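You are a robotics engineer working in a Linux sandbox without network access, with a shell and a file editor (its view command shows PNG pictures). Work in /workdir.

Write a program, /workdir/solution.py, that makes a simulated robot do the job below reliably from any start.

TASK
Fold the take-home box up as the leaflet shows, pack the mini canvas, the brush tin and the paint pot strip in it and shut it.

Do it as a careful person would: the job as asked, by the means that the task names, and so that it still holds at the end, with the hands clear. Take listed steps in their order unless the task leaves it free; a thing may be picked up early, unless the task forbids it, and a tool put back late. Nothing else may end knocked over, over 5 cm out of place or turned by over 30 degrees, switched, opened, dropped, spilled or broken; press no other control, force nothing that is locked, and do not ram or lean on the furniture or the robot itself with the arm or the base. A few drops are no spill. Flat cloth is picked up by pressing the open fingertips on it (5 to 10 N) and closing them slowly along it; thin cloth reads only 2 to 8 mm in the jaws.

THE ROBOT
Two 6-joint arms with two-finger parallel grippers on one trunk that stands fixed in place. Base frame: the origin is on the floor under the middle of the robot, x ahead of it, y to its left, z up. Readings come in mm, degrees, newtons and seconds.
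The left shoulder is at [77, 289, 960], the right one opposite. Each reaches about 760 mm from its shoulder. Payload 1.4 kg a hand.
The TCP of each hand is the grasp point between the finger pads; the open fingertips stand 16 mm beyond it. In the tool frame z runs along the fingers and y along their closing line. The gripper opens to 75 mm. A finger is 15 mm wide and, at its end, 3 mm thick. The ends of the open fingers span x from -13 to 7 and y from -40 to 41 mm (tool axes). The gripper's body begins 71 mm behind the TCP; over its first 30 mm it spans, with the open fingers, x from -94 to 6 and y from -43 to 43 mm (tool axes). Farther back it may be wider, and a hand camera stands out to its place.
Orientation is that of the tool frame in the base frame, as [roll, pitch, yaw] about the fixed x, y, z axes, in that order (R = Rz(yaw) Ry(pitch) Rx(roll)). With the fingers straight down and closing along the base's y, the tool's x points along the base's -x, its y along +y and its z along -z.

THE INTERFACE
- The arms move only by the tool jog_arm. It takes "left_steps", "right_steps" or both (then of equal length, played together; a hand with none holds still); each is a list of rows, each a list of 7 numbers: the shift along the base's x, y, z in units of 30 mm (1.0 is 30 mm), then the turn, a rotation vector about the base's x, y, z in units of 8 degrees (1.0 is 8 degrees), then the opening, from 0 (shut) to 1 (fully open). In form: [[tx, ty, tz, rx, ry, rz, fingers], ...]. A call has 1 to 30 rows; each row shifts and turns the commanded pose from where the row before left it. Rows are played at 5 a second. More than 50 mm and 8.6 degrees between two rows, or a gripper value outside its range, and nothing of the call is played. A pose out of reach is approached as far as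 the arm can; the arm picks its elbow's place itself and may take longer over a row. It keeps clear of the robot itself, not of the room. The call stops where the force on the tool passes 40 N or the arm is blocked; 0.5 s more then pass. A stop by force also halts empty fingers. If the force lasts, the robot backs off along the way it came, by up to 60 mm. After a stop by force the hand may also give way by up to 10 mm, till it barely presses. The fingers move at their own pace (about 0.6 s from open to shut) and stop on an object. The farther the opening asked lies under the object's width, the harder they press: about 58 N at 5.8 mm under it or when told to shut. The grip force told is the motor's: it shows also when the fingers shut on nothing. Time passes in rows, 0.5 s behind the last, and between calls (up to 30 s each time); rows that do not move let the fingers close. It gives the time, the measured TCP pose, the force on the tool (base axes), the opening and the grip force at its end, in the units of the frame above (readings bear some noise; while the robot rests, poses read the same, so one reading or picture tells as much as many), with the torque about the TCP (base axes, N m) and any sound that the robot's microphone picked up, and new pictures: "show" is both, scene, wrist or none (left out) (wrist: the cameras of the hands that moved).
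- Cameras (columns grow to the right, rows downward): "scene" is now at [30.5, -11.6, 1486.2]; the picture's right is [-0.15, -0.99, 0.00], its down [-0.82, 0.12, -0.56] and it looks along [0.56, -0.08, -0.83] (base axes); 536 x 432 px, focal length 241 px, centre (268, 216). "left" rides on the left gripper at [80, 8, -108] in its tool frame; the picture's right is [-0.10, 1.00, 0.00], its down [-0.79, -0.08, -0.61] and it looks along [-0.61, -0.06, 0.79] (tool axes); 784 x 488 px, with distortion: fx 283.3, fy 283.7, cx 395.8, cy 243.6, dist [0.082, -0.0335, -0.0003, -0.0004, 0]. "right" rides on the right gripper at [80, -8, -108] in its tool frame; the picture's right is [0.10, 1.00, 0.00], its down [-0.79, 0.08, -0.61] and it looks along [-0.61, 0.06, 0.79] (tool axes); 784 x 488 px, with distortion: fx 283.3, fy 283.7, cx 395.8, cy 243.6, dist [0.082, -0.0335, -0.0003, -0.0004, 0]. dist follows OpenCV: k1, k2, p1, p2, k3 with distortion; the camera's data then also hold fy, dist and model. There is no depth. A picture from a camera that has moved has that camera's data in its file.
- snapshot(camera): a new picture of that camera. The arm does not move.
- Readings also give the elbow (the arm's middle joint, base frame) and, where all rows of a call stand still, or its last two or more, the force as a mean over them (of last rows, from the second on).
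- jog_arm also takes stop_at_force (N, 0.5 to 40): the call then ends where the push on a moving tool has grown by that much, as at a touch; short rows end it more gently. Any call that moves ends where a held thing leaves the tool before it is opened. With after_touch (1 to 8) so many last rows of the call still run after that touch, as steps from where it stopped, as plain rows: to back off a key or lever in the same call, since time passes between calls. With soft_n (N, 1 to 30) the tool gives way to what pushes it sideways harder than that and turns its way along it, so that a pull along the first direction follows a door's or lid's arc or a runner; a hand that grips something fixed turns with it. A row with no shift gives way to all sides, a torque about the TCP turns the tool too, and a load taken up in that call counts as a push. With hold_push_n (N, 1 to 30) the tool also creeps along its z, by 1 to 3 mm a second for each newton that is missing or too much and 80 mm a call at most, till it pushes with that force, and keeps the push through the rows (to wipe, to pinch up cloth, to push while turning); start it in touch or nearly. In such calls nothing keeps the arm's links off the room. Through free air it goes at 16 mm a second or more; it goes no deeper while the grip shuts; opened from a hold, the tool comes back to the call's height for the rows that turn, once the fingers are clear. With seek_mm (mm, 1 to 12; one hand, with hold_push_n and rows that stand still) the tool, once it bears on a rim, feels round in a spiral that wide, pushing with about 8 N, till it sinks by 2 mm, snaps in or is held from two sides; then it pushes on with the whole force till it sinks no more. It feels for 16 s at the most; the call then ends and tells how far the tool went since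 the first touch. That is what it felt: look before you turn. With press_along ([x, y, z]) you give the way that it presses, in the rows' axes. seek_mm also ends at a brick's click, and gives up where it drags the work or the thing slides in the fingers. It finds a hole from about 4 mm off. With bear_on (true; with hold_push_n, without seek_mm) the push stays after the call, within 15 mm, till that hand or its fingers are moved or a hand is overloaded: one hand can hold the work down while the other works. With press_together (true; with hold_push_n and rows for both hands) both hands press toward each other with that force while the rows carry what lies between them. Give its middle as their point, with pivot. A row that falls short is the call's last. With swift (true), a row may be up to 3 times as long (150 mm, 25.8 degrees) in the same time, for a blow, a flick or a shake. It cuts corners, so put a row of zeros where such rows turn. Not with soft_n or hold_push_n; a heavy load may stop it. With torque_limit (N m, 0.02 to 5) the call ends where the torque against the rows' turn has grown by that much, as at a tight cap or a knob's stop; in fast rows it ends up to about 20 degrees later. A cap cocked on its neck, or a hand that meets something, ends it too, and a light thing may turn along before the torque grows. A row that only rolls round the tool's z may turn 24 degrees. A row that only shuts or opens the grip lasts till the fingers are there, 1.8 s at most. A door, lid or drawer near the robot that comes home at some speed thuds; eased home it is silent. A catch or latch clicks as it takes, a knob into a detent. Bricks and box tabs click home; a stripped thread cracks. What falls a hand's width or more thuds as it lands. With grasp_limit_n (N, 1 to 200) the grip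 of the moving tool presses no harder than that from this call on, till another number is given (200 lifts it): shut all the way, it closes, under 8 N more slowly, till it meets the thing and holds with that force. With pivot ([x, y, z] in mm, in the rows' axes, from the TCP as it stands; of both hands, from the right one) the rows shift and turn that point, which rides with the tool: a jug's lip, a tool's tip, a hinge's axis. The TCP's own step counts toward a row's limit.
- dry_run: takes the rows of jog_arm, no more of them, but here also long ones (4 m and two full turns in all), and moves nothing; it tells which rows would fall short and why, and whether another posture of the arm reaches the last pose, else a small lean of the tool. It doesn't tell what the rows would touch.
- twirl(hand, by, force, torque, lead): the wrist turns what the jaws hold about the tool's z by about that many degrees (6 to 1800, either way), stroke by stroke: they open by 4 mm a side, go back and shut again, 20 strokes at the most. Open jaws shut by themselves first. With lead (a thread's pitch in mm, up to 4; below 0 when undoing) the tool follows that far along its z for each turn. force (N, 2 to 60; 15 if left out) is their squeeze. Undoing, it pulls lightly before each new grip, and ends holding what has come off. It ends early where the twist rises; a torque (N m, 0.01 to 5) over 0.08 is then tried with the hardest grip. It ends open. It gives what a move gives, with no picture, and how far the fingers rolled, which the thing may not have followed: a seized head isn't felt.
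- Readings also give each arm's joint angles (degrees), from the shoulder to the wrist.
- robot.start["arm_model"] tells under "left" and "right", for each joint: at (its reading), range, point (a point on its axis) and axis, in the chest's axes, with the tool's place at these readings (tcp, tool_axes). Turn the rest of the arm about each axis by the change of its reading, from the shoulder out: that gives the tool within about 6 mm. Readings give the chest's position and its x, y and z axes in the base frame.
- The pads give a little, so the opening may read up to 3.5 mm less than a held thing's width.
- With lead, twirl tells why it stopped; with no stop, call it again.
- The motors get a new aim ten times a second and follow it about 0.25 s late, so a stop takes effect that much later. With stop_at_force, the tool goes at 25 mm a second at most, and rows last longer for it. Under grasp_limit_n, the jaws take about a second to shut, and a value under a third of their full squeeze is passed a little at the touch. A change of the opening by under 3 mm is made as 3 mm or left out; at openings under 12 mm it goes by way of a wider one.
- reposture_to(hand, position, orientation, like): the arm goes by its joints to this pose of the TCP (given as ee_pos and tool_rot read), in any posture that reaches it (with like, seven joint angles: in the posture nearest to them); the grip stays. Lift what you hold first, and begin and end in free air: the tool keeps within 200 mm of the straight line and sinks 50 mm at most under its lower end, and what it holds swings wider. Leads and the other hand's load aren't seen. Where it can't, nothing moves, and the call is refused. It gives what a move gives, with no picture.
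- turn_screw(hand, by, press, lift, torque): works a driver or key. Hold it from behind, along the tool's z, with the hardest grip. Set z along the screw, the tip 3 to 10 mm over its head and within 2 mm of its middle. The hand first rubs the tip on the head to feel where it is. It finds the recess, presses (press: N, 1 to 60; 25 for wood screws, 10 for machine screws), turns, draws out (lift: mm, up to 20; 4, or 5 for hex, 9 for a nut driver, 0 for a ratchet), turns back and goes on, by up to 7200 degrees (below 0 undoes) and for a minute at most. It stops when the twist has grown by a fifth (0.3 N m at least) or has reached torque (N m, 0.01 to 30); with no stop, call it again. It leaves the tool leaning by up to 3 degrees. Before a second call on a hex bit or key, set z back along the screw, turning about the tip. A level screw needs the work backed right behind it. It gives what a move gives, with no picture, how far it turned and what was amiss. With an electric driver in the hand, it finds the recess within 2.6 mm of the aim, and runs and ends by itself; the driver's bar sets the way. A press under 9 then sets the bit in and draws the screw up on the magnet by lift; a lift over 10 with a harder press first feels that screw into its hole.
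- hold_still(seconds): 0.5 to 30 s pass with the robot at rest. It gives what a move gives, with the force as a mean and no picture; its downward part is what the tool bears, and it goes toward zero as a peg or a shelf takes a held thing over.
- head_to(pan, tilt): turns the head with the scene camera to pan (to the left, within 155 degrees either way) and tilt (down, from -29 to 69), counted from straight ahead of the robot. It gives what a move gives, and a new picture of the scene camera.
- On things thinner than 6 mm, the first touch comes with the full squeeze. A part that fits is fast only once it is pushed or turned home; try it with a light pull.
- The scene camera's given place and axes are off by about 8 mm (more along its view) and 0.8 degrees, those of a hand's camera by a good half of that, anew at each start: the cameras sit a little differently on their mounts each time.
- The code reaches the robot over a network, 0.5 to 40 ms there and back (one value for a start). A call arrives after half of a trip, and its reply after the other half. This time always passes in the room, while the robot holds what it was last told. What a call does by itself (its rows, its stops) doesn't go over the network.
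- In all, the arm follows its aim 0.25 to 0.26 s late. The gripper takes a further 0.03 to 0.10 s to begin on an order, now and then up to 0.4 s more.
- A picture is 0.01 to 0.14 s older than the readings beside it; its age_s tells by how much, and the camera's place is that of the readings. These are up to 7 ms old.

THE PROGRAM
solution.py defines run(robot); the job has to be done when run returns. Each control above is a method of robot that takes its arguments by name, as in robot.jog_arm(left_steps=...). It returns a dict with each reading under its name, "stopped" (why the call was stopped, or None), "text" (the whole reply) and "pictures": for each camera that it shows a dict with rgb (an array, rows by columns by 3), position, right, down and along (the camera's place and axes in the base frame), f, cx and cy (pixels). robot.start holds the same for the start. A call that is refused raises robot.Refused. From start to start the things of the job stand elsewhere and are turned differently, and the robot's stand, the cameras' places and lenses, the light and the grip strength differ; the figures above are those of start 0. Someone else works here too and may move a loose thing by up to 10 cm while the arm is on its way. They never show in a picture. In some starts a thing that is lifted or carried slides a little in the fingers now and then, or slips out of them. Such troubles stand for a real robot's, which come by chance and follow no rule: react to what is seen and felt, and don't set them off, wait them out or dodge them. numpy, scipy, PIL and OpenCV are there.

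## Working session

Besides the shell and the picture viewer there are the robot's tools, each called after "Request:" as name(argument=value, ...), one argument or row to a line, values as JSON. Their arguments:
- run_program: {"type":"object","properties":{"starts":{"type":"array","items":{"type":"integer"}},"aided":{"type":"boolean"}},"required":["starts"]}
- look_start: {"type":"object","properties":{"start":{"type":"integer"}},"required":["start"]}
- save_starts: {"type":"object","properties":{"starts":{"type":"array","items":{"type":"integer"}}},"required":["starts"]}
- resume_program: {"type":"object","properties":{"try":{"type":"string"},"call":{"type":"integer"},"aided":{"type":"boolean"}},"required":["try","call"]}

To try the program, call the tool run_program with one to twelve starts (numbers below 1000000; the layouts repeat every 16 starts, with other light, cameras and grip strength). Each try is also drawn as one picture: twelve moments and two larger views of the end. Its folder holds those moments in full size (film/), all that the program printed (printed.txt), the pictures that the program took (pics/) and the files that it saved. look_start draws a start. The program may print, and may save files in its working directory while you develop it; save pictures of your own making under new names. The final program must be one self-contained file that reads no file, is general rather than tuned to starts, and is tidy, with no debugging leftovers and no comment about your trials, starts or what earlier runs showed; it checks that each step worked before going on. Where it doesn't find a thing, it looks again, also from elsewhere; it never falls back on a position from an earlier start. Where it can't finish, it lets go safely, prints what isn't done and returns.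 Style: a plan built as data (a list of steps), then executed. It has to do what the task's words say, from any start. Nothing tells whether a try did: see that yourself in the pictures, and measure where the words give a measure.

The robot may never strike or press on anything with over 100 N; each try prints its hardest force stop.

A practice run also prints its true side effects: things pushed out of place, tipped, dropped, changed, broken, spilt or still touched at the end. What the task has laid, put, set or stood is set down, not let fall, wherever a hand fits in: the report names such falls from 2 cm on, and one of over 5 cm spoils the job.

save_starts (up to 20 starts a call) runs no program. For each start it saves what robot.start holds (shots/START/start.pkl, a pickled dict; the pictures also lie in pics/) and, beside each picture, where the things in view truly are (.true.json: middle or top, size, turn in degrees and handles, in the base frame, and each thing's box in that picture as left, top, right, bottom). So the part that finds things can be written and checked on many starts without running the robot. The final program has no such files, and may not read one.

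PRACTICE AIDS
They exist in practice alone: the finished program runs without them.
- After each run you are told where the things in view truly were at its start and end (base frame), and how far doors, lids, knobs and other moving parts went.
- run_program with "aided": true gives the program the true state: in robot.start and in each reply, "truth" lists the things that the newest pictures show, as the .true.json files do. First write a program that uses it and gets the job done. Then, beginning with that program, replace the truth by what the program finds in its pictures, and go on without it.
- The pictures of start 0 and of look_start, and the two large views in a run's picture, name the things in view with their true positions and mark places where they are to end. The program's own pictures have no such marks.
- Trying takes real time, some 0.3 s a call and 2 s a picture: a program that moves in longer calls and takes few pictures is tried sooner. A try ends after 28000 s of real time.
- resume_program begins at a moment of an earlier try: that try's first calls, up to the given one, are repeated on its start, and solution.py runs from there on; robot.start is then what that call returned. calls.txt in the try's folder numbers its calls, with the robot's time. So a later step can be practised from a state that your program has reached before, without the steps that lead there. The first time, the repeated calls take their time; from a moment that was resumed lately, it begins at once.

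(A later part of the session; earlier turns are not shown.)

Request:
run_program(
  starts=[3],
  aided=true,
)

```text
start 3: the program ran to its end; ended at 21 s after 12 calls; force stops 0; side effects: none; picture: runs/003_start3/film.png
truly, at the start (base frame, mm): take-home box middle [417.0, -124.0, 731.0], turned 177.0 degrees; mini canvas middle [399.0, 162.0, 738.0], turned -160.0 degrees; take-home box inside top [417.0, -126.0, 733.0], turned 177.0 degrees; brush tin middle [417.0, 246.0, 738.0], turned 3.0 degrees; paint pot strip middle [281.0, 88.0, 739.0], turned -134.0 degrees; take-home box inner wall middle [427.0, 54.0, 731.0], turned to -0.0 degrees (shut 90.0, open 0.0); take-home box right side middle [304.0, -118.0, 731.0], turned to 0.0 degrees (shut 90.0, open 0.0); take-home box wall top middle [425.0, 24.0, 731.0], turned to -0.0 degrees (shut 90.0, open 0.0); take-home box right front ear middle [311.0, 0.0, 731.0], turned to -0.0 degrees (shut 90.0, open 0.0); take-home box front wall middle [423.0, -6.0, 731.0], turned to -0.0 degrees (shut 90.0, open 0.0); take-home box right back ear middle [298.0, -235.0, 731.0], turned to 0.0 degrees (shut 90.0, open 0.0); take-home box back wall middle [411.0, -242.0, 731.0], turned to -0.0 degrees (shut 90.0, open 0.0); take-home box left front ear middle [536.0, -12.0, 731.0], turned to -0.0 degrees (shut 90.0, open 0.0); take-home box left side middle [530.0, -130.0, 731.0], turned to 0.0 degrees (shut 90.0, open 0.0); box leaflet middle [657.0, 44.0, 863.0], turned -90.0 degrees; take-home box right lid wing middle [302.0, -353.0, 731.0], turned to 0.0 degrees (shut 90.0, open 0.0)
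truly, at the end (base frame, mm): take-home box middle [417.0, -124.0, 731.0], turned 177.0 degrees; mini canvas middle [399.0, 162.0, 738.0], turned -160.0 degrees; take-home box inside top [417.0, -126.0, 733.0], turned 177.0 degrees; brush tin middle [417.0, 246.0, 738.0], turned 3.0 degrees; paint pot strip middle [281.0, 88.0, 739.0], turned -134.0 degrees; take-home box right side middle [304.0, -118.0, 731.0], turned to 0.0 degrees (shut 90.0, open 0.0); take-home box right back ear middle [298.0, -235.0, 731.0], turned to 0.0 degrees (shut 90.0, open 0.0); take-home box back wall middle [411.0, -242.0, 731.0], turned to -0.0 degrees (shut 90.0, open 0.0); take-home box right front ear middle [311.0, 0.0, 731.0], turned to -0.0 degrees (shut 90.0, open 0.0); take-home box front wall middle [423.0, -6.0, 731.0], turned to -0.0 degrees (shut 90.0, open 0.0); take-home box left side middle [530.0, -130.0, 731.0], turned to 0.0 degrees (shut 90.0, open 0.0); take-home box left back ear middle [524.0, -247.0, 731.0], turned to 0.0 degrees (shut 90.0, open 0.0); take-home box right lid wing middle [302.0, -353.0, 731.0], turned to 0.0 degrees (shut 90.0, open 0.0); take-home box lid middle [405.0, -355.0, 731.0], turned to 0.0 degrees (shut 90.0, open 0.0); take-home box wall top middle [425.0, 24.0, 731.0], turned to -0.0 degrees (shut 90.0, open 0.0); take-home box inner wall middle [427.0, 54.0, 731.0], turned to -0.0 degrees (shut 90.0, open 0.0)
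truly, parts that move: take-home box inner wall turns from 90 (shut) to 0 (open) degrees: -0 at the start, -0 to -0 on the way, -0 at the end; take-home box right side turns from 90 (shut) to 0 (open) degrees: 0 at the start, 0 to 0 on the way, 0 at the end; take-home box wall top turns from 90 (shut) to 0 (open) degrees: -0 at the start, -0 to -0 on the way, -0 at the end; take-home box right front ear turns from 90 (shut) to 0 (open) degrees: -0 at the start, -0 to -0 on the way, -0 at the end; take-home box front wall turns from 90 (shut) to 0 (open) degrees: -0 at the start, -0 to -0 on the way, -0 at the end; take-home box right back ear turns from 90 (shut) to 0 (open) degrees: 0 at the start, 0 to 0 on the way, 0 at the end; take-home box back wall turns from 90 (shut) to 0 (open) degrees: -0 at the start, -0 to -0 on the way, -0 at the end; take-home box left front ear turns from 90 (shut) to 0 (open) degrees: -0 at the start, -0 to -0 on the way, -0 at the end
.0, 146.0], 'yaw': 177.0}
{'name': 'brush tin', 'centre': [417.0, 246.0, 738.0], 'size': [100.0, 36.0, 16.0], 'yaw': 3.0, 'tilt': 0, 'foot_top_z': [730.0, 746.0]}
{'name': 'paint pot strip', 'centre': [281.0, 88.0, 739.0], 'size': [112.0, 26.0, 18.0], 'yaw': -134.0, 'tilt': 0, 'foot_top_z': [730.0, 748.0]}
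{'name': 'take-home box inner wall', 'centre': [427.0, 54.0, 731.0], 'handles': [[428.0, 72.0, 731.0]], 'moves': 'turns', 'axis': [1.0, -0.05, 0.0], 'pivot': [425.0, 27.0, 731.0], 'now': -0.0, 'shut_open': [90.0, 0.0]}
{'name': 'take-home box right side', 'centre': [304.0, -118.0, 731.0], 'moves': 'turns', 'axis': [0.05, 1.0, 0.0], 'pivot': [331.0, -119.0, 731.0], 'now': 0.0, 'shut_open': [90.0, 0.0]}
{'name': 'take-home box wall top', 'centre': [425.0, 24.0, 731.0], 'moves': 'turns', 'axis': [1.0, -0.05, 0.0], 'pivot': [425.0, 21.0, 731.0], 'now': -0.0, 'shut_open': [90.0, 0.0]}
{'name': 'take-home box right front ear', 'centre': [311.0, 0.0, 731.0], 'handles': [[316.0, 22.0, 731.0]], 'moves': 'turns', 'axis': [1.0, -0.05, 0.0], 'pivot': [308.0, -30.0, 731.0], 'now': -0.0, 'shut_open': [90.0, 0.0]}
{'name': 'take-home box front wall', 'centre': [423.0, -6.0, 731.0], 'moves': 'turns', 'axis': [1.0, -0.05, 0.0], 'pivot': [422.0, -32.0, 731.0], 'now': -0.0, 'shut_open': [90.0, 0.0]}
{'name': 'take-home box right back ear', 'centre': [298.0, -235.0, 731.0], 'handles': [[301.0, -258.0, 731.0]], 'moves': 'turns', 'axis': [-1.0, 0.05, 0.0], 'pivot': [299.0, -206.0, 731.0], 'now': 0.0, 'shut_open': [90.0, 0.0]}
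{'name': 'take-home box back wall', 'centre': [411.0, -242.0, 731.0], 'moves': 'turns', 'axis': [-1.0, 0.05, 0.0], 'pivot': [412.0, -215.0, 731.0], 'now': -0.0, 'shut_open': [90.0, 0.0]}
{'name': 'take-home box left front ear', 'centre': [536.0, -12.0, 731.0], 'handles': [[527.0, 11.0, 731.0]], 'moves': 'turns', 'axis': [1.0, -0.05, 0.0], 'pivot': [535.0, -42.0, 731.0], 'now': -0.0, 'shut_open': [90.0, 0.0]}
{'name': 'take-home box left side', 'centre': [530.0, -130.0, 731.0], 'moves': 'turns', 'axis': [-0.05, -1.0, 0.0], 'pivot': [504.0, -128.0, 731.0], 'now': 0.0, 'shut_open': [90.0, 0.0]}
{'name': 'box leaflet', 'centre': [657.0, 44.0, 863.0], 'size': [420.0, 193.0, 265.0], 'yaw': -90.0, 'tilt': 0, 'foot_top_z': [730.0, 995.0]}
{'name': 'take-home box right lid wing', 'centre': [302.0, -353.0, 731.0], 'handles': [[285.0, -364.0, 731.0]], 'moves': 'turns', 'axis': [0.05, 1.0, 0.0], 'pivot': [323.0, -350.0, 731.0], 'now': 0.0, 'shut_open': [90.0, 0.0]}
```

```bash
cd /workdir; ls -R runs/003_start3; cat runs/003_start3/calls.txt; head -c 5000 runs/003_start3/printed.txt; grep -n "dict_keys" -A2 runs/003_start3/printed.txt
```

```text
runs/003_start3:
calls.txt
film
film.png
pics
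printed.txt
solution.py

runs/003_start3/film:
00_0s.png
01_0s.png
02_4s.png
03_4s.png
04_10s.png
05_10s.png
06_15s.png
07_15s.png
08_21s.png
09_21s.png
10_21s.png
11_21s.png

runs/003_start3/pics:
000_left.json
000_left.png
000_right.json
000_right.png
000_scene.json
000_scene.png
002_scene.json
002_scene.png
003_left.json
003_left.png
004_left.json
004_left.png
005_left.json
005_left.png
007_left.json
007_left.png
008_left.json
008_left.png
009_left.json
009_left.png
012_right.json
012_right.png
013_right.json
013_right.png
014_right.json
014_right.png
1 2.1 s jog_arm
2 4.3 s jog_arm
3 6.5 s jog_arm
4 8.0 s jog_arm
5 9.6 s jog_arm
6 11.3 s jog_arm
7 12.7 s jog_arm
8 14.7 s jog_arm
9 17.3 s jog_arm
10 18.4 s jog_arm
11 19.1 s jog_arm
12 20.7 s jog_arm
right [250, -380, 1050] time_s: 2.1
left_ee_pos: [359.9, 167.8, 940.4]
left_tool_rot: [179.5, 0.5, 179.6]
left_force: [0.3, 1.0, -0.3]
left_moment: [0.0, -0.01, -0.06]
left_finger_gap: 75.0
left_finger_force: 0.1
left_joint angles: [21.3, 21.3, 0.0, 88.1, 70.3, 90.6, 21.0]
left_elbow: [167.8, 257.9, 1205.9]
right_ee_pos: [270.7, -317.2, 1033.2]
right_tool_rot: [180.0, 0.8, 179.1]
right_force: [2.0, 0.4, 0.7]
right_moment: [0.01, -0.05, -0.01]
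right_finger_gap: 75.0
right_finger_force: 0.1
right_joint angles: [-4.1, -3.3, 0.0, 95.4, 87.0, 89.9, -3.1]
right_elbow: [64.9, -300.1, 1224.0]
right hand out of reach, approached as far as the arm can: row 8 (row 8: joint 4 at its end (1 is at the shoulder); short by 10.0 mm and 0.0 degrees)
right joints allow a turn about the tool's z of: [60.0, -50.0]
chest position: [0.0, 0.1, 959.9]
chest axes: [[1.0, 0.0, 0.0], [0.0, 1.0, 0.0], [0.0, 0.0, 1.0]]
head pan, tilt: [8.6, 64.6]
left [250, 380, 1050] time_s: 4.3
left_ee_pos: [266.8, 353.3, 1027.8]
left_tool_rot: [179.1, -0.8, -178.9]
left_force: [0.5, -0.6, -0.3]
left_moment: [0.06, -0.01, 0.05]
left_finger_gap: 75.0
left_finger_force: 0.0
left_joint angles: [-11.6, -2.1, 0.0, 95.8, 86.8, 91.0, -10.5]
left_elbow: [70.1, 302.0, 1224.0]
left hand out of reach, approached as far as the arm can: row 8 (row 8: joint 4 at its end (1 is at the shoulder); short by 6.0 mm and 0.0 degrees)
right_ee_pos: [270.6, -317.8, 1033.4]
right_tool_rot: [-180.0, 0.7, 179.9]
right_force: [2.8, 0.1, 1.0]
right_moment: [-0.04, -0.05, -0.07]
right_finger_gap: 75.0
right_finger_force: 0.1
right_joint angles: [-4.1, -3.3, 0.0, 95.5, 87.1, 89.9, -4.0]
right_elbow: [64.9, -300.1, 1224.0]
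left joints allow a turn about the tool's z of: [50.0, -80.0]
chest position: [0.0, 0.1, 959.9]
chest axes: [[1.0, 0.0, 0.0], [0.0, 1.0, 0.0], [0.0, 0.0, 1.0]]
head pan, tilt: [8.6, 64.6]
left [440, 130, 1000] time_s: 6.5
left_ee_pos: [385.4, 200.3, 1014.1]
left_tool_rot: [-179.9, 1.7, 178.8]
left_force: [-1.7, 0.3, -1.1]
left_moment: [0.0, -0.03, -0.05]
left_finger_gap: 75.0
left_finger_force: 0.1
left_joint angles: [15.4, 24.6, 0.0, 66.5, 87.3, 90.3, 14.2]
left_elbow: [185.0, 266.0, 1199.8]
left hand out of reach, approached as far as the arm can: row 8 (row 8: joint 4 at its end (1 is at the shoulder); short by 28.0 mm and 0.0 degrees)
right_ee_pos: [270.4, -317.8, 1033.3]
right_tool_rot: [-180.0, 0.7, 179.9]
right_force: [2.5, 0.9, 0.8]
right_moment: [0.02, -0.01, -0.03]
right_finger_gap: 75.0
right_finger_force: 0.0
right_joint angles: [-4.1, -3.3, 0.0, 95.5, 87.1, 89.9, -4.0]
right_elbow: [64.9, -300.1, 1224.0]
left joints allow a turn about the tool's z of: [140.0, -100.0]
chest position: [0.0, 0.1, 959.9]
chest axes: [[1.0, -0.0001, 0.0], [0.0001, 1.0, 0.0], [0.0, 0.0, 1.0]]
head pan, tilt: [8.6, 64.6]
left [480, 130, 1000] time_s: 8.0
left_ee_pos: [471.2, 126.1, 984.9]
left_tool_rot: [-179.9, 30.0, 178.7]
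left_force: [3.7, -2.3, 1.2]
left_moment: [0.02, 0.06, -0.03]
left_finger_gap: 75.0
left_finger_force: 0.1
left_joint angles: [25.3, 21.9, 0.0, 79.3, 51.0, 101.7, 21.1]
left_elbow: [167.0, 249.0, 1205.0]
right_ee_pos: [270.3, -317.8, 1033.3]
right_tool_rot: [-180.0, 0.7, 179.9]
right_force: [1.6, 0.5, 1.3]
right_moment: [-0.02, -0.04, 0.0]
right_finger_gap: 75.0
right_finger_force: 0.1
right_joint angles: [-4.1, -3.3, 0.0, 95.5, 87.1, 89.9, -4.0]
right_elbow: [64.9, -300.1, 1224.0]
left joints allow a turn about the tool's z of: [140.0, -90.0]
chest position: [0.0, 0.1, 959.9]
chest axes: [[1.0, 0.0, 0.0], [0.0, 1.0, 0.0], [0.0, 0.0, 1.0]]
head pan, tilt: [8.6, 64.6]
left [500, 130, 990] time_s: 9.6
left_ee_pos: [504.5, 130.1, 985.1]
left_tool_rot: [-178.7, 59.8, -178.2]
left_force: [3.1, -1.9, 1.2]
left_moment: [0.0, 0.04, -0.02]
left_finger_gap: 75.0
left_finger_force: 0.1
left_joint angles: [27.8, 9.1, 0.0, 111.6, 2.7, 114.0, 15.8]
left_elbow: [114.1, 271.1, 1221.0]
right_ee_pos: [270.2, -317.9, 1033.2]
right_tool_rot: [-180.0, 0.7, 179.9]
right_force: [2.0, 0.6, 1.4]
right_moment: [-0.01, -0.05, -0.01]
right_finger_gap: 75.0
right_finger_force: 0.1
right_joint angles: [-4.1, -3.3, 0.0, 95.6, 87.1, 89.9, -4.0]
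right_elbow: [64.9, -300.1, 1224.0]
left joints allow a turn about the tool's z of: [130.0, -100.0]
chest position: [0.0, 0.1, 959.9]
chest axes: [[1.0, 0.0, 0.0], [0.0, 1.0, 0.0], [0.0, 0.0, 1.0]]
head pan, tilt: [8.6, 64.6]
left [500, -30, 990] time_s: 11.3
left_ee_pos: [503.3, -32.5, 1016.6]
left_tool_rot: [-175.5, 65.0, -177.4]
left_force: [-2.7, 3.2, -1.3]
left_moment: [0.02, -0.02, -0.05]
left_finger_gap: 75.0
left_finger_force: 0.1
left_joint angles: [46.3, 26.5, 0.0, 84.1, 12.3, 129.0, 24.2]
left_elbow: [155.0, 200.1, 1196.0]
right_ee_pos: [269.7, -318.1, 1033.0]
right_tool_rot: [-180.0, 0.6, 179.9]
right_force: [2.4, -0.2, 1.0]
right_moment: [0.01, -0.02, -0.03]
right_finger_gap: 75.0
right_finger_force: 0.0
right_joint angles: [-4.1, -3.3, 0.0, 95.6, 87.1, 89.9, -4.0]
right_elbow: [64.9, -300.1, 1224.0]
left joints allow a turn about t259:dict_keys(['stopped', 'text', 'time_s', 'left_ee_pos', 'left_tool_rot', 'left_force', 'left_moment', 'left_finger_gap', 'left_finger_force', 'left_joint angles', 'left_elbow', 'right_ee_pos', 'right_tool_rot', 'right_force', 'right_moment', 'right_finger_gap', 'right_finger_force', 'right_joint angles', 'right_elbow', 'chest position', 'chest axes', 'head pan, tilt', 'truth', 'pictures', 'arm_model'])
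260-['Refused', 'start']
261-{'name': 'take-home box', 'centre': [417.0, -124.0, 731.0], 'size': [173.0, 183.0, 3.0], 'yaw': 177.0, 'tilt': 0, 'foot_top_z': [730.0, 733.0]}
```

```bash
cd /workdir; python3 -c "
from PIL import Image
import glob
fs=['004_left','005_left','007_left','008_left']
W=Image.new('RGB',(784*2,488*2))
for i,f in enumerate(fs): W.paste(Image.open(f'runs/003_start3/pics/{f}.png').rotate(180),((i%2)*784,(i//2)*488))
W.save('pics/a.png')
fs=['009_left','012_right','013_right','014_right']
W=Image.new('RGB',(784*2,488*2))
for i,f in enumerate(fs): W.paste(Image.open(f'runs/003_start3/pics/{f}.png').rotate(180),((i%2)*784,(i//2)*488))
W.save('pics/b.png')
"; sed -n 95,258p runs/003_start3/printed.txt | grep -E "^(left|right) |ee_pos|tool_rot|stop"
```

```text
right_ee_pos: [270.2, -317.9, 1033.2]
right_tool_rot: [-180.0, 0.7, 179.9]
left joints allow a turn about the tool's z of: [130.0, -100.0]
left [500, -30, 990] time_s: 11.3
left_ee_pos: [503.3, -32.5, 1016.6]
left_tool_rot: [-175.5, 65.0, -177.4]
right_ee_pos: [269.7, -318.1, 1033.0]
right_tool_rot: [-180.0, 0.6, 179.9]
left joints allow a turn about the tool's z of: [140.0, -90.0]
left [500, -30, 900] time_s: 12.7
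left_ee_pos: [498.9, -29.2, 903.7]
left_tool_rot: [176.8, 59.3, 178.1]
right_ee_pos: [269.6, -318.1, 1032.9]
right_tool_rot: [-180.0, 0.6, 179.9]
left joints allow a turn about the tool's z of: [150.0, -90.0]
left [500, 130, 900] time_s: 14.7
left_ee_pos: [500.0, 130.1, 878.8]
left_tool_rot: [178.3, 58.7, -179.7]
right_ee_pos: [269.5, -318.2, 1032.9]
right_tool_rot: [-180.0, 0.6, 179.9]
left joints allow a turn about the tool's z of: [130.0, -100.0]
left [300, 300, 1000] time_s: 17.3
left_ee_pos: [302.5, 300.0, 1006.7]
left_tool_rot: [-179.4, 2.4, -179.0]
right_ee_pos: [269.3, -318.3, 1032.8]
right_tool_rot: [-180.0, 0.6, 179.9]
left joints allow a turn about the tool's z of: [120.0, -120.0]
right [400, -150, 950] time_s: 18.4
left_ee_pos: [298.7, 300.4, 1007.3]
left_tool_rot: [-179.4, 1.5, -179.4]
right_ee_pos: [297.0, -274.6, 1005.8]
right_tool_rot: [-179.8, -7.4, -179.3]
right hand out of reach, approached as far as the arm can: row 3 (row 3: joint 4 at its end (1 is at the shoulder); short by 19.0 mm and 2.0 degrees)
right joints allow a turn about the tool's z of: [90.0, -100.0]
right [400, -300, 950] time_s: 19.1
left_ee_pos: [298.8, 300.4, 1007.4]
left_tool_rot: [-179.4, 1.5, -179.3]
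right_ee_pos: [305.1, -274.2, 1001.1]
right_tool_rot: [-179.7, -8.4, -179.6]
right hand out of reach, approached as far as the arm can: row 1 (row 1: joint 4 at its end (1 is at the shoulder); short by 20.0 mm and 3.0 degrees)
right joints allow a turn about the tool's z of: [110.0, -120.0]
right [400, -30, 880] time_s: 20.7
left_ee_pos: [298.9, 300.5, 1007.5]
left_tool_rot: [-179.4, 1.5, -179.3]
right_ee_pos: [349.8, -164.5, 944.9]
right_tool_rot: [-179.8, -15.4, -179.2]
right hand out of reach, approached as far as the arm can: row 5 (row 5: joint 4 at its end (1 is at the shoulder); short by 10.0 mm and 1.0 degrees)
right joints allow a turn about the tool's z of: [100.0, -140.0]
```

View /workdir/pics/a.png

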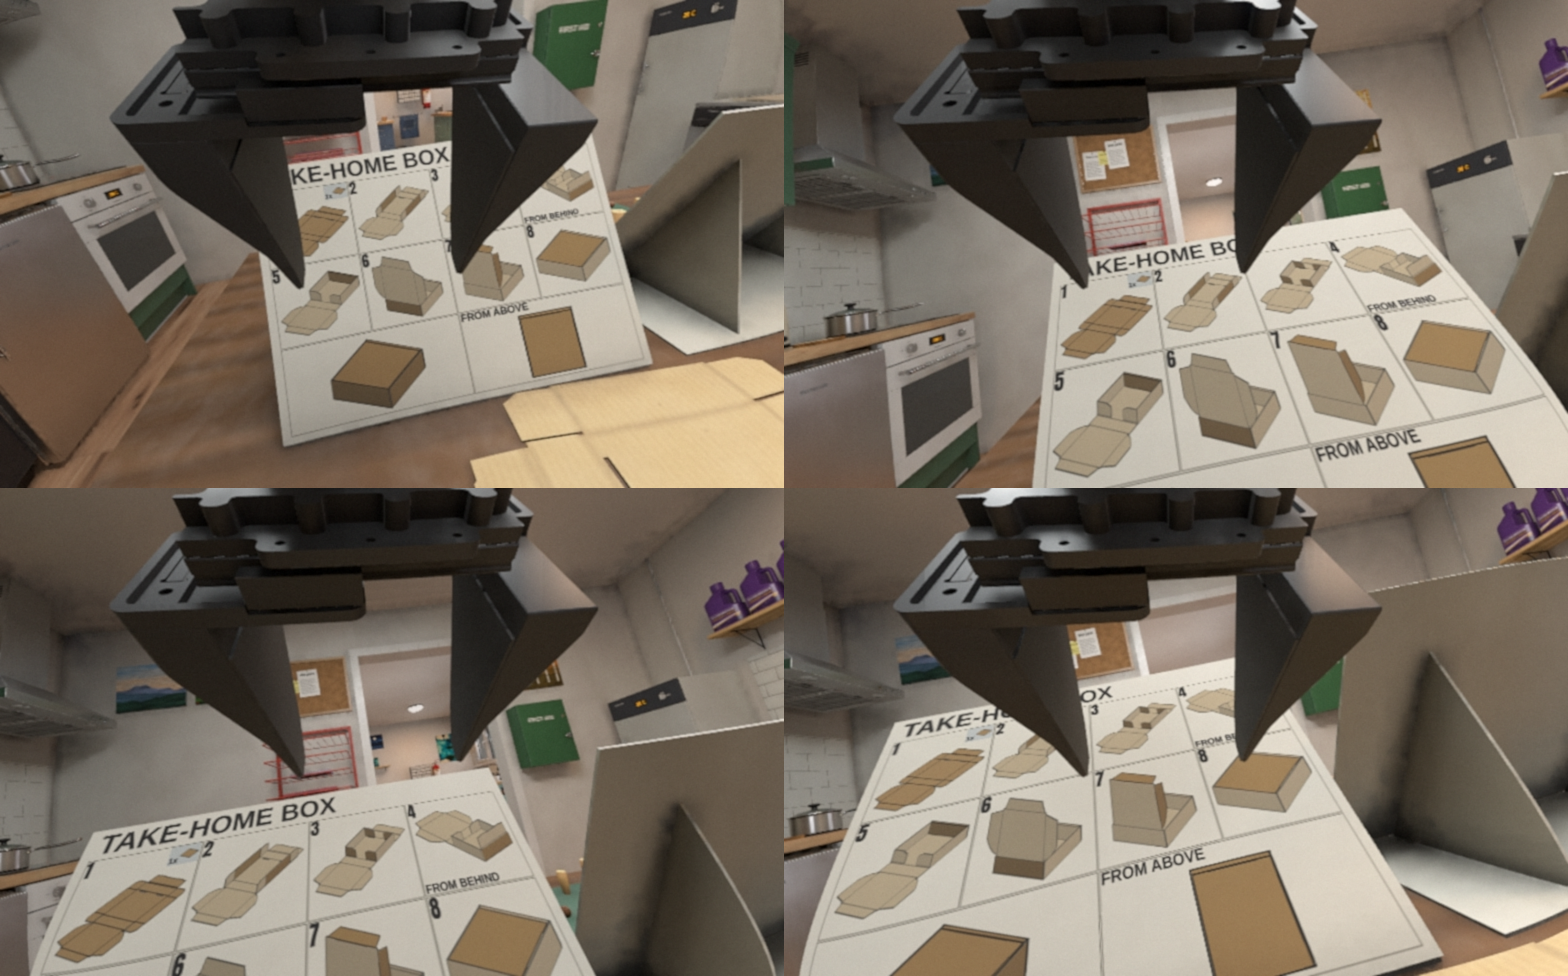

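View /workdir/pics/b.png

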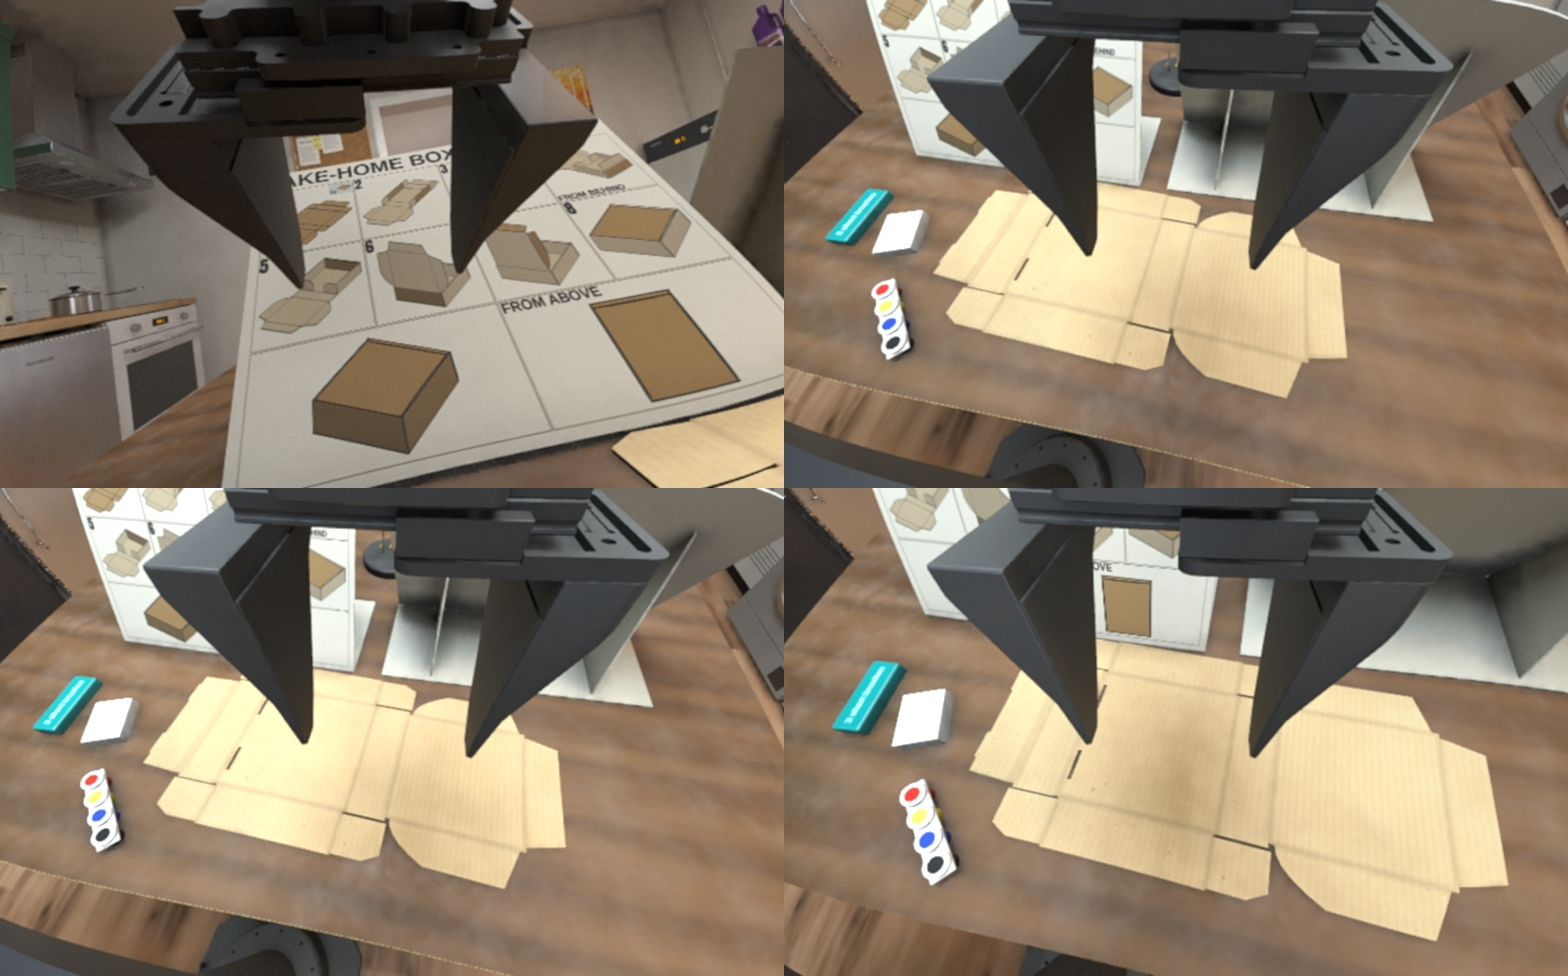

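```bash
mkdir -p /workdir/dev; cd /workdir/dev; cat > kin.py <<'E'
import numpy as np
from scipy.spatial.transform import Rotation as Rot

def unit(v):
    v = np.asarray(v, float)
    return v / np.linalg.norm(v)

def rot(axis, deg):
    x, y, z = unit(axis)
    a = np.radians(deg)
    K = np.array([[0, -z, y], [z, 0, -x], [-y, x, 0]])
    return np.eye(3) + np.sin(a) * K + (1 - np.cos(a)) * K @ K

def rpy(r):
    return Rot.from_euler('xyz', r, degrees=True).as_matrix()

def rotvec(R):
    return Rot.from_matrix(R).as_rotvec(degrees=True)

def from_rotvec(w):
    return Rot.from_rotvec(w, degrees=True).as_matrix()

DOWN = np.diag([-1.0, 1.0, -1.0])
X, Y, Z = np.eye(3)
USED = [0, 1, 3, 4, 5, 6]

class Kin:
    def __init__(self, start, hand):
        m = start['arm_model'][hand]
        chest = np.array(start['chest position'], float)
        self.at = np.array(m['at'])[USED]
        self.range = np.array(m['range'])[USED]
        self.point = np.array(m['point'])[USED] + chest
        self.axis = np.array([unit(m['axis'][i]) for i in USED])
        self.tcp = np.array(m['tcp']) + chest
        u, _, v = np.linalg.svd(np.array(m['tool_axes']).T)
        self.axes = u @ v

    def chain(self, q):
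        R, t = np.eye(3), np.zeros(3)
        points, axes = [], []
        for p, a, d in zip(self.point, self.axis, q - self.at):
            points.append(R @ p + t)
            axes.append(R @ a)
            Q = rot(a, d)
            t = R @ (p - Q @ p) + t
            R = R @ Q
        return R @ self.tcp + t, R @ self.axes, np.array(points), np.array(axes)

    def fk(self, q):
        return self.chain(np.asarray(q, float))[:2]

    def jac(self, q):
        p, R, pts, axs = self.chain(np.asarray(q, float))
        return np.vstack([np.cross(axs, p - pts).T * np.pi / 180, axs.T])

    def ik(self, p, R, q0=None, clip=True):
        q = np.array(self.at if q0 is None else q0, float)
        W = np.array([1, 1, 1, 3, 3, 3.0])
        for _ in range(60):
            p1, R1, pts, axs = self.chain(q)
            e = np.r_[p - p1, rotvec(R @ R1.T)] * W
            if np.linalg.norm(e) < 0.02:
                break
            J = np.vstack([np.cross(axs, p1 - pts).T * np.pi / 180, axs.T]) * W[:, None]
            d = np.linalg.solve(J.T @ J + 0.01 * np.eye(6), J.T @ e)
            q = q + d * min(1, 20 / np.abs(d).max())
            if clip:
                q = np.clip(q, self.range[:, 0], self.range[:, 1])
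        return q, np.linalg.norm(e)
E
python3 - <<'E'
import pickle,numpy as np
from kin import *
np.set_printoptions(suppress=True,precision=1,linewidth=200)
d=pickle.load(open('../shots/3/start.pkl','rb'))
K=Kin(d,'left')
for q,p in [([25.3, 21.9, 79.3, 51.0, 101.7, 21.1],[471.2, 126.1, 984.9]),([46.3, 26.5, 84.1, 12.3, 129.0, 24.2],[503.3, -32.5, 1016.6])]:
    print(K.fk(q)[0],p,Rot.from_matrix(K.fk(q)[1]).as_euler('xyz',degrees=True))
print(np.linalg.norm(np.diff(K.point,axis=0),axis=1))
K=Kin(d,'right')
# pitch ranges reachable
for z in (740,800,900):
  for y in (-550,-300,-100,100):
    row=[]
    for x in (200,300,400,500,600,700):
        ok=[]
        az=np.degrees(np.arctan2(y+300,x-60))
        for a in range(-90,91,10):
            q,e=K.ik(np.array([x,y,z]),rot(Z,az)@rot(Y,-a)@DOWN,[az,20,90,50,90,0])
            if e<1: ok.append(a)
        row.append((min(ok),max(ok)) if ok else None)
    print(z,y,row)
E
```

```text
[471.1 125.9 984.6] [471.2, 126.1, 984.9] [-180.    30.   178.7]
[ 503.2  -32.5 1015.8] [503.3, -32.5, 1016.6] [-175.6   64.9 -177.5]
[ 45.5 264.  252.2  83.9  53. ]
740 -550 [(-40, 50), (-30, 60), (-10, 60), (10, 70), (30, 90), (50, 90)]
740 -300 [(-70, 10), (-50, 40), (-30, 60), (-10, 70), (20, 80), (40, 90)]
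740 -100 [(-50, 40), (-40, 50), (-20, 60), (0, 70), (20, 80), (50, 90)]
740 100 [(-10, 60), (0, 70), (10, 80), (30, 90), (50, 90), None]
800 -550 [(-40, 50), (-20, 60), (-10, 70), (10, 80), (30, 90), (50, 90)]
800 -300 [(-70, 20), (-50, 40), (-30, 60), (-10, 70), (20, 80), (40, 90)]
800 -100 [(-40, 40), (-30, 60), (-20, 70), (0, 80), (30, 90), (50, 90)]
800 100 [(-10, 70), (0, 70), (10, 80), (30, 90), (50, 90), (80, 90)]
900 -550 [(-20, 70), (-10, 80), (0, 80), (20, 90), (40, 90), (60, 90)]
900 -300 [(-50, 50), (-30, 60), (-10, 80), (0, 80), (20, 90), (50, 90)]
900 -100 [(-30, 60), (-20, 70), (-10, 80), (10, 90), (30, 90), (50, 90)]
900 100 [(0, 80), (10, 90), (20, 90), (40, 90), (50, 90), (80, 90)]
```

```bash
cd /workdir/dev; cat > base0.py <<'E'
import pickle

class Bot:
    def __init__(self, robot):
        self.robot = robot
        self.r = robot.start
        self.kin = {h: Kin(robot.start, h) for h in ('left', 'right')} if 'arm_model' in robot.start else {h: Kin(ARM0, h) for h in ('left', 'right')}
        self.cmd = {h: self.pose(h) for h in ('left', 'right')}
        self.grip = {h: 1.0 if self.r[h + '_finger_gap'] > 70 else self.r[h + '_finger_gap'] / 75 for h in ('left', 'right')}
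        self.log = []
        self.n = 0

    def pose(self, h):
        return np.array(self.r[h + '_ee_pos']), rpy(self.r[h + '_tool_rot'])

    def q(self, h):
        return np.array(self.r[h + '_joint angles'])[USED]

    def note(self, r, **kw):
        self.r = r
        self.n += 1
        d = {k: v for k, v in r.items() if k != 'pictures'}
        d['pictures'] = {c: dict(p) for c, p in r.get('pictures', {}).items()}
        d.update(kw); d['cmd'] = {h: self.cmd[h] for h in self.cmd}; d['n'] = self.n
        self.log.append(d)
        extra = [l for l in r['text'].split('\n') if not l.startswith(('time_s', 'left_', 'right_', 'chest', 'head', 'left joints', 'right joints', 'truth'))]
        if r['stopped'] or extra:
            print('   !', self.n, r['stopped'], extra)
        return r

    def save(self):
        pickle.dump(self.log, open('log.pkl', 'wb'))

    def rows(self, h, way, v=30, w=7):
        p0, R0 = self.cmd[h]
        out = []
        g0 = self.grip[h]
        for p, R, g in way:
            p = np.array(p, float)
            d, t = p - p0, rotvec(R @ R0.T)
            n = int(max(1, np.ceil(np.linalg.norm(d) / v - 1e-6), np.ceil(np.linalg.norm(t) / w - 1e-6)))
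            g = g0 if g is None else g
            out += [[float(x) for x in np.r_[d / n / 30, t / n / 8, g]]] * n
            p0, R0, g0 = p, R, g
        return out

    def path(self, ways, v=30, w=7, show=None, **kw):
        rows = {h: self.rows(h, way, v, w) for h, way in ways.items()}
        n = max(len(r) for r in rows.values())
        for h in rows:
            rows[h] += [[0, 0, 0, 0, 0, 0, rows[h][-1][6]]] * (n - len(rows[h]))
        for i in range(0, n, 30):
            args = {h + '_steps': rows[h][i:i + 30] for h in rows}
            if show and i + 30 >= n:
                args['show'] = show
            r = self.robot.jog_arm(**args, **kw)
            for h in rows:
                p, R = self.cmd[h]
                for row in rows[h][i:i + 30]:
                    p = p + np.array(row[:3]) * 30
                    R = from_rotvec(np.array(row[3:6]) * 8) @ R
                    self.grip[h] = row[6]
                self.cmd[h] = (p, R)
            self.r = r
            bad = r['stopped'] or 'out of reach' in r['text']
            if bad:
                for h in rows:
                    self.cmd[h] = self.pose(h)
            self.note(r, args=args, kw=kw)
            if bad:
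                break
        return r

    def go(self, h, p, R=None, g=None, **kw):
        return self.path({h: [(p, self.cmd[h][1] if R is None else R, g)]}, **kw)

    def snap(self, cam):
        return self.note(self.robot.snapshot(camera=cam))

    def tell(self, h, tag=''):
        p, R = self.pose(h)
        pc, Rc = self.cmd[h]
        print(f"{self.n:3d} t={self.r['time_s']:.1f} {tag} {h[0]} p={np.round(p,1)} e={np.round(p-pc,1)} er={np.round(rotvec(R@Rc.T),1)} F={self.r[h+'_force']} gap={self.r[h+'_finger_gap']} q={self.q(h)}")

np.set_printoptions(suppress=True, precision=2, linewidth=200)
E
cat > mk.sh <<'E'
#!/bin/bash
cd /workdir/dev; cat "$@" > ../solution.py; python3 -m py_compile ../solution.py
E
chmod +x mk.sh
cat > e1.py <<'E'
def run(robot):
    b = Bot(robot)
    pit = lambda a, az=0: rot(Z, az) @ rot(Y, -a) @ DOWN
    try:
        b.go('right', [250, -400, 950], pit(10))
        for p, R in [([540, 160, 990], pit(30)), ([560, 60, 1010], pit(30)), ([560, -40, 1020], pit(30)), ([540, -40, 970], pit(30)), ([540, 60, 970], pit(30)), ([540, 150, 960], pit(30))]:
            b.go('left', p, R, show='wrist'); b.tell('left')
        b.go('left', [400, 150, 900], pit(0)); b.tell('left')
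        b.go('left', [360, 0, 800], pit(0), show='wrist'); b.tell('left')
        b.go('left', [300, 0, 790], pit(-15), show='wrist'); b.tell('left')
        b.go('left', [250, 400, 950], pit(10)); b.tell('left')
        for p, R in [([300, -400, 830], pit(-25)), ([300, -250, 830], pit(-25)), ([300, -120, 830], pit(-25)), ([380, -120, 830], pit(-15)), ([380, -250, 830], pit(-15)), ([380, -400, 830], pit(-15))]:
            b.go('right', p, R, show='wrist'); b.tell('right')
        b.go('right', [250, -450, 950], pit(10), show='scene'); b.tell('right')
    finally:
        b.save()
E
./mk.sh kin.py base0.py e1.py
```

```text
(no output)
```

Request:
run_program(
  starts=[3],
  aided=true,
)

```text
start 3: the program ran to its end; ended at 29 s after 18 calls; force stops 0; side effects: none; picture: runs/004_start3/film.png
truly, at the start (base frame, mm): take-home box middle [417.0, -124.0, 731.0], turned 177.0 degrees; mini canvas middle [399.0, 162.0, 738.0], turned -160.0 degrees; take-home box inside top [417.0, -126.0, 733.0], turned 177.0 degrees; brush tin middle [417.0, 246.0, 738.0], turned 3.0 degrees; paint pot strip middle [281.0, 88.0, 739.0], turned -134.0 degrees; take-home box inner wall middle [427.0, 54.0, 731.0], turned to -0.0 degrees (shut 90.0, open 0.0); take-home box right side middle [304.0, -118.0, 731.0], turned to 0.0 degrees (shut 90.0, open 0.0); take-home box wall top middle [425.0, 24.0, 731.0], turned to -0.0 degrees (shut 90.0, open 0.0); take-home box right front ear middle [311.0, 0.0, 731.0], turned to -0.0 degrees (shut 90.0, open 0.0); take-home box front wall middle [423.0, -6.0, 731.0], turned to -0.0 degrees (shut 90.0, open 0.0); take-home box right back ear middle [298.0, -235.0, 731.0], turned to 0.0 degrees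 (shut 90.0, open 0.0); take-home box back wall middle [411.0, -242.0, 731.0], turned to -0.0 degrees (shut 90.0, open 0.0); take-home box left front ear middle [536.0, -12.0, 731.0], turned to -0.0 degrees (shut 90.0, open 0.0); take-home box left side middle [530.0, -130.0, 731.0], turned to 0.0 degrees (shut 90.0, open 0.0); box leaflet middle [657.0, 44.0, 863.0], turned -90.0 degrees; take-home box right lid wing middle [302.0, -353.0, 731.0], turned to 0.0 degrees (shut 90.0, open 0.0)
truly, at the end (base frame, mm): take-home box middle [417.0, -124.0, 731.0], turned 177.0 degrees; mini canvas middle [399.0, 162.0, 738.0], turned -160.0 degrees; take-home box inside top [417.0, -126.0, 733.0], turned 177.0 degrees; brush tin middle [417.0, 246.0, 738.0], turned 3.0 degrees; paint pot strip middle [281.0, 88.0, 739.0], turned -134.0 degrees; take-home box right lid wing middle [302.0, -353.0, 731.0], turned to 0.0 degrees (shut 90.0, open 0.0); take-home box lid flap middle [399.0, -463.0, 731.0], turned to 0.0 degrees (shut 90.0, open 0.0); take-home box lid middle [405.0, -355.0, 731.0], turned to 0.0 degrees (shut 90.0, open 0.0); take-home box right back ear middle [298.0, -235.0, 731.0], turned to 0.0 degrees (shut 90.0, open 0.0); take-home box back wall middle [411.0, -242.0, 731.0], turned to -0.0 degrees (shut 90.0, open 0.0); take-home box left lid wing middle [507.0, -364.0, 731.0], turned to 0.0 degrees (shut 90.0, open 0.0); take-home box left back ear middle [524.0, -247.0, 731.0], turned to 0.0 degrees (shut 90.0, open 0.0); take-home box right side middle [304.0, -118.0, 731.0], turned to 0.0 degrees (shut 90.0, open 0.0); take-home box inner wall middle [427.0, 54.0, 731.0], turned to -0.0 degrees (shut 90.0, open 0.0); figure leaflet middle [661.0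, -425.0, 863.0], turned 90.0 degrees; take-home box right front ear middle [311.0, 0.0, 731.0], turned to -0.0 degrees (shut 90.0, open 0.0)
truly, parts that move: take-home box inner wall turns from 90 (shut) to 0 (open) degrees: -0 at the start, -0 to -0 on the way, -0 at the end; take-home box right side turns from 90 (shut) to 0 (open) degrees: 0 at the start, 0 to 0 on the way, 0 at the end; take-home box wall top turns from 90 (shut) to 0 (open) degrees: -0 at the start, -0 to -0 on the way, -0 at the end; take-home box right front ear turns from 90 (shut) to 0 (open) degrees: -0 at the start, -0 to -0 on the way, -0 at the end; take-home box front wall turns from 90 (shut) to 0 (open) degrees: -0 at the start, -0 to -0 on the way, -0 at the end; take-home box right back ear turns from 90 (shut) to 0 (open) degrees: 0 at the start, 0 to 0 on the way, 0 at the end; take-home box back wall turns from 90 (shut) to 0 (open) degrees: -0 at the start, -0 to -0 on the way, -0 at the end; take-home box left front ear turns from 90 (shut) to 0 (open) degrees: -0 at the start, -0 to -0 on the way, -0 at the end
 q=[ 24.7  52.4  23.2  73.4 100.8  20.6]
   ! 4 None ["left hand out of reach, approached as far as the arm can: row 1 (row 1: the arm can't take that pose from this posture; short by 24.0 mm and 1.0 degrees)"]
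  4 t=6.5  l p=[ 550.1   92.4 1006.7] e=[0. 0. 0.] er=[0. 0. 0.] F=[-2.9, 1.4, -1.6] gap=75.0 q=[ 24.8  54.2  20.3  77.2 101.3  21.1]
   ! 5 None ["left hand out of reach, approached as far as the arm can: row 1 (row 1: the arm can't take that pose from this posture; short by 16.0 mm and 0.0 degrees)"]
  5 t=7.3  l p=[ 546.5   85.1 1002.8] e=[0. 0. 0.] er=[0. 0. 0.] F=[-0.8, 0.8, -0.6] gap=75.0 q=[ 25.7  56.4  16.6  79.4 101.6  22.1]
  6 t=8.2  l p=[537.1  58.3 946.2] e=[ -2.9  -1.7 -23.8] er=[ 1.6  3.5 -0.6] F=[5.2, -3.0, 1.1] gap=75.0 q=[ 29.1  54.2  33.9  68.8 103.6  25.3]
  7 t=9.5  l p=[538.2 148.7 940.8] e=[ -1.8  -1.3 -19.2] er=[2.  2.4 2.1] F=[3.1, -1.7, 1.2] gap=75.0 q=[ 19.8  38.4  63.4  52.8 101.6  18.7]
  8 t=11.3  l p=[410.3 150.5 885.2] e=[ 10.3   0.5 -14.8] er=[ 2.1 -0.6  0.3] F=[4.1, -0.8, -0.4] gap=75.0 q=[21.6 35.9 78.8 65.5 92.2 21.8]
  9 t=13.2  l p=[360.5   5.  800.6] e=[0.5 5.  0.6] er=[ 1.9 -0.4 -0.4] F=[-3.1, 2.1, -0.9] gap=75.0 q=[41.2 49.8 74.6 56.5 91.7 40.9]
 10 t=14.4  l p=[316.   -6.  794.6] e=[16.  -6.   4.6] er=[-0.5 -3.8 -0.2] F=[0.1, 1.2, 1.0] gap=75.0 q=[42.6 52.3 74.6 61.1 82.1 41.8]
 11 t=18.0  l p=[251.2 397.4 937.4] e=[  1.2  -2.6 -12.6] er=[1.4 1.  2.7] F=[1.1, -1.2, -1.9] gap=75.0 q=[-24.2 -11.4 123.6  58.8  88.  -21.5]
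 12 t=19.6  r p=[ 300.9 -400.1  828.1] e=[ 0.9 -0.1 -1.9] er=[ 0.8 -1.6 -0.1] F=[-2.2, 0.7, -0.3] gap=75.0 q=[-16.4  37.3  99.8  65.7  95.7 -15.4]
 13 t=21.1  r p=[ 297.1 -256.   825.5] e=[-2.9 -6.  -4.5] er=[-0.4  0.6  1.7] F=[-0.5, 0.7, -1.0] gap=75.0 q=[  7.9  37.1 102.4  66.   87.7   5.7]
 14 t=22.6  r p=[ 303.9 -124.2  832.1] e=[ 3.9 -4.2  2.1] er=[ 0.5 -2.1  1.5] F=[-2.1, -0.7, 0.3] gap=75.0 q=[26.9 41.7 90.4 68.7 80.  23.6]
 15 t=23.8  r p=[ 381.7 -114.5  835.7] e=[1.7 5.5 5.7] er=[ 1.4 -1.2 -0.7] F=[-2.9, -1.4, 0.3] gap=75.0 q=[24.1 48.5 72.8 70.8 83.  23.9]
 16 t=25.3  r p=[ 375.7 -246.6  823.7] e=[-4.3  3.4 -6.3] er=[-0.1  2.2 -1.5] F=[2.8, -0.5, -1.1] gap=75.0 q=[ 7.2 44.3 85.  67.7 87.5  8.2]
 17 t=26.9  r p=[ 376.9 -394.7  828.1] e=[-3.1  5.3 -1.9] er=[ 0.4  0.2 -1.6] F=[-1.7, -0.2, -0.4] gap=75.0 q=[-13.7  43.9  83.7  67.3  92.8 -11.8]
 18 t=28.8  r p=[ 255.1 -455.1  951.2] e=[ 5.1 -5.1  1.2] er=[-1.6  0.  -1.6] F=[1.0, -1.2, 1.1] gap=75.0 q=[-35.7  -5.3 115.3  60.8  85.7 -33.9]
```

```bash
cd /workdir; ls runs/004_start3/ runs/004_start3/pics | tr '\n' ' '; cat > dev/sheet.py <<'E'
import sys,glob
from PIL import Image, ImageDraw
def sheet(files,out,cols=2,scale=1.0,crop=None):
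    ims=[]
    for f in files:
        im=Image.open(f).convert('RGB')
        if 'left' in f.split('/')[-1] or 'right' in f.split('/')[-1]: im=im.rotate(180)
        if crop: im=im.crop(crop)
        im=im.resize((int(im.width*scale),int(im.height*scale)),Image.LANCZOS)
        ImageDraw.Draw(im).text((3,3),f.split('/')[-1][:-4],fill=(255,0,0))
        ims.append(im)
    w=max(i.width for i in ims);h=max(i.height for i in ims)
    W=Image.new('RGB',(w*cols,h*((len(ims)+cols-1)//cols)))
    for i,im in enumerate(ims): W.paste(im,((i%cols)*w,(i//cols)*h))
    W.save(out)
if __name__=='__main__':
    run=glob.glob(f'/workdir/runs/{int(sys.argv[1]):03d}_*')[0]
    cols=int(sys.argv[2]); sc=float(sys.argv[3])
    fs=[]
    for a in sys.argv[4:]:
        if a=='all': fs+=sorted(glob.glob(run+'/pics/*.png'))
        elif a.isdigit(): fs+=sorted(glob.glob(run+f'/pics/{int(a):03d}_*.png'))
        else: fs+=sorted(glob.glob(run+f'/pics/*{a}*.png'))
    sheet(fs,'/workdir/pics/a.png',cols,sc)
E
python3 - <<'E'
import sys; sys.path.insert(0,'/workdir/dev')
from sheet import sheet
import glob
fs=sorted(glob.glob('/workdir/runs/004_start3/pics/*left.png'))
print(fs)
sheet([fs[i] for i in (1,3,5,6)],'/workdir/pics/a.png',2,1.25)
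E
```

```text
runs/004_start3/: calls.txt film film.png log.pkl pics printed.txt solution.py  runs/004_start3/pics: 000_left.json 000_left.png 000_right.json 000_right.png 000_scene.json 000_scene.png 002_left.json 002_left.png 003_left.json 003_left.png 005_left.json 005_left.png 006_left.json 006_left.png 007_left.json 007_left.png 008_left.json 008_left.png 011_left.json 011_left.png 012_left.json 012_left.png 015_right.json 015_right.png 016_right.json 016_right.png 017_right.json 017_right.png 018_right.json 018_right.png 020_right.json 020_right.png 021_right.json 021_right.png 022_scene.json 022_scene.png ['/workdir/runs/004_start3/pics/000_left.png', '/workdir/runs/004_start3/pics/002_left.png', '/workdir/runs/004_start3/pics/003_left.png', '/workdir/runs/004_start3/pics/005_left.png', '/workdir/runs/004_start3/pics/006_left.png', '/workdir/runs/004_start3/pics/007_left.png', '/workdir/runs/004_start3/pics/008_left.png', '/workdir/runs/004_start3/pics/011_left.png', '/workdir/runs/004_start3/pics/012_left.png']
```

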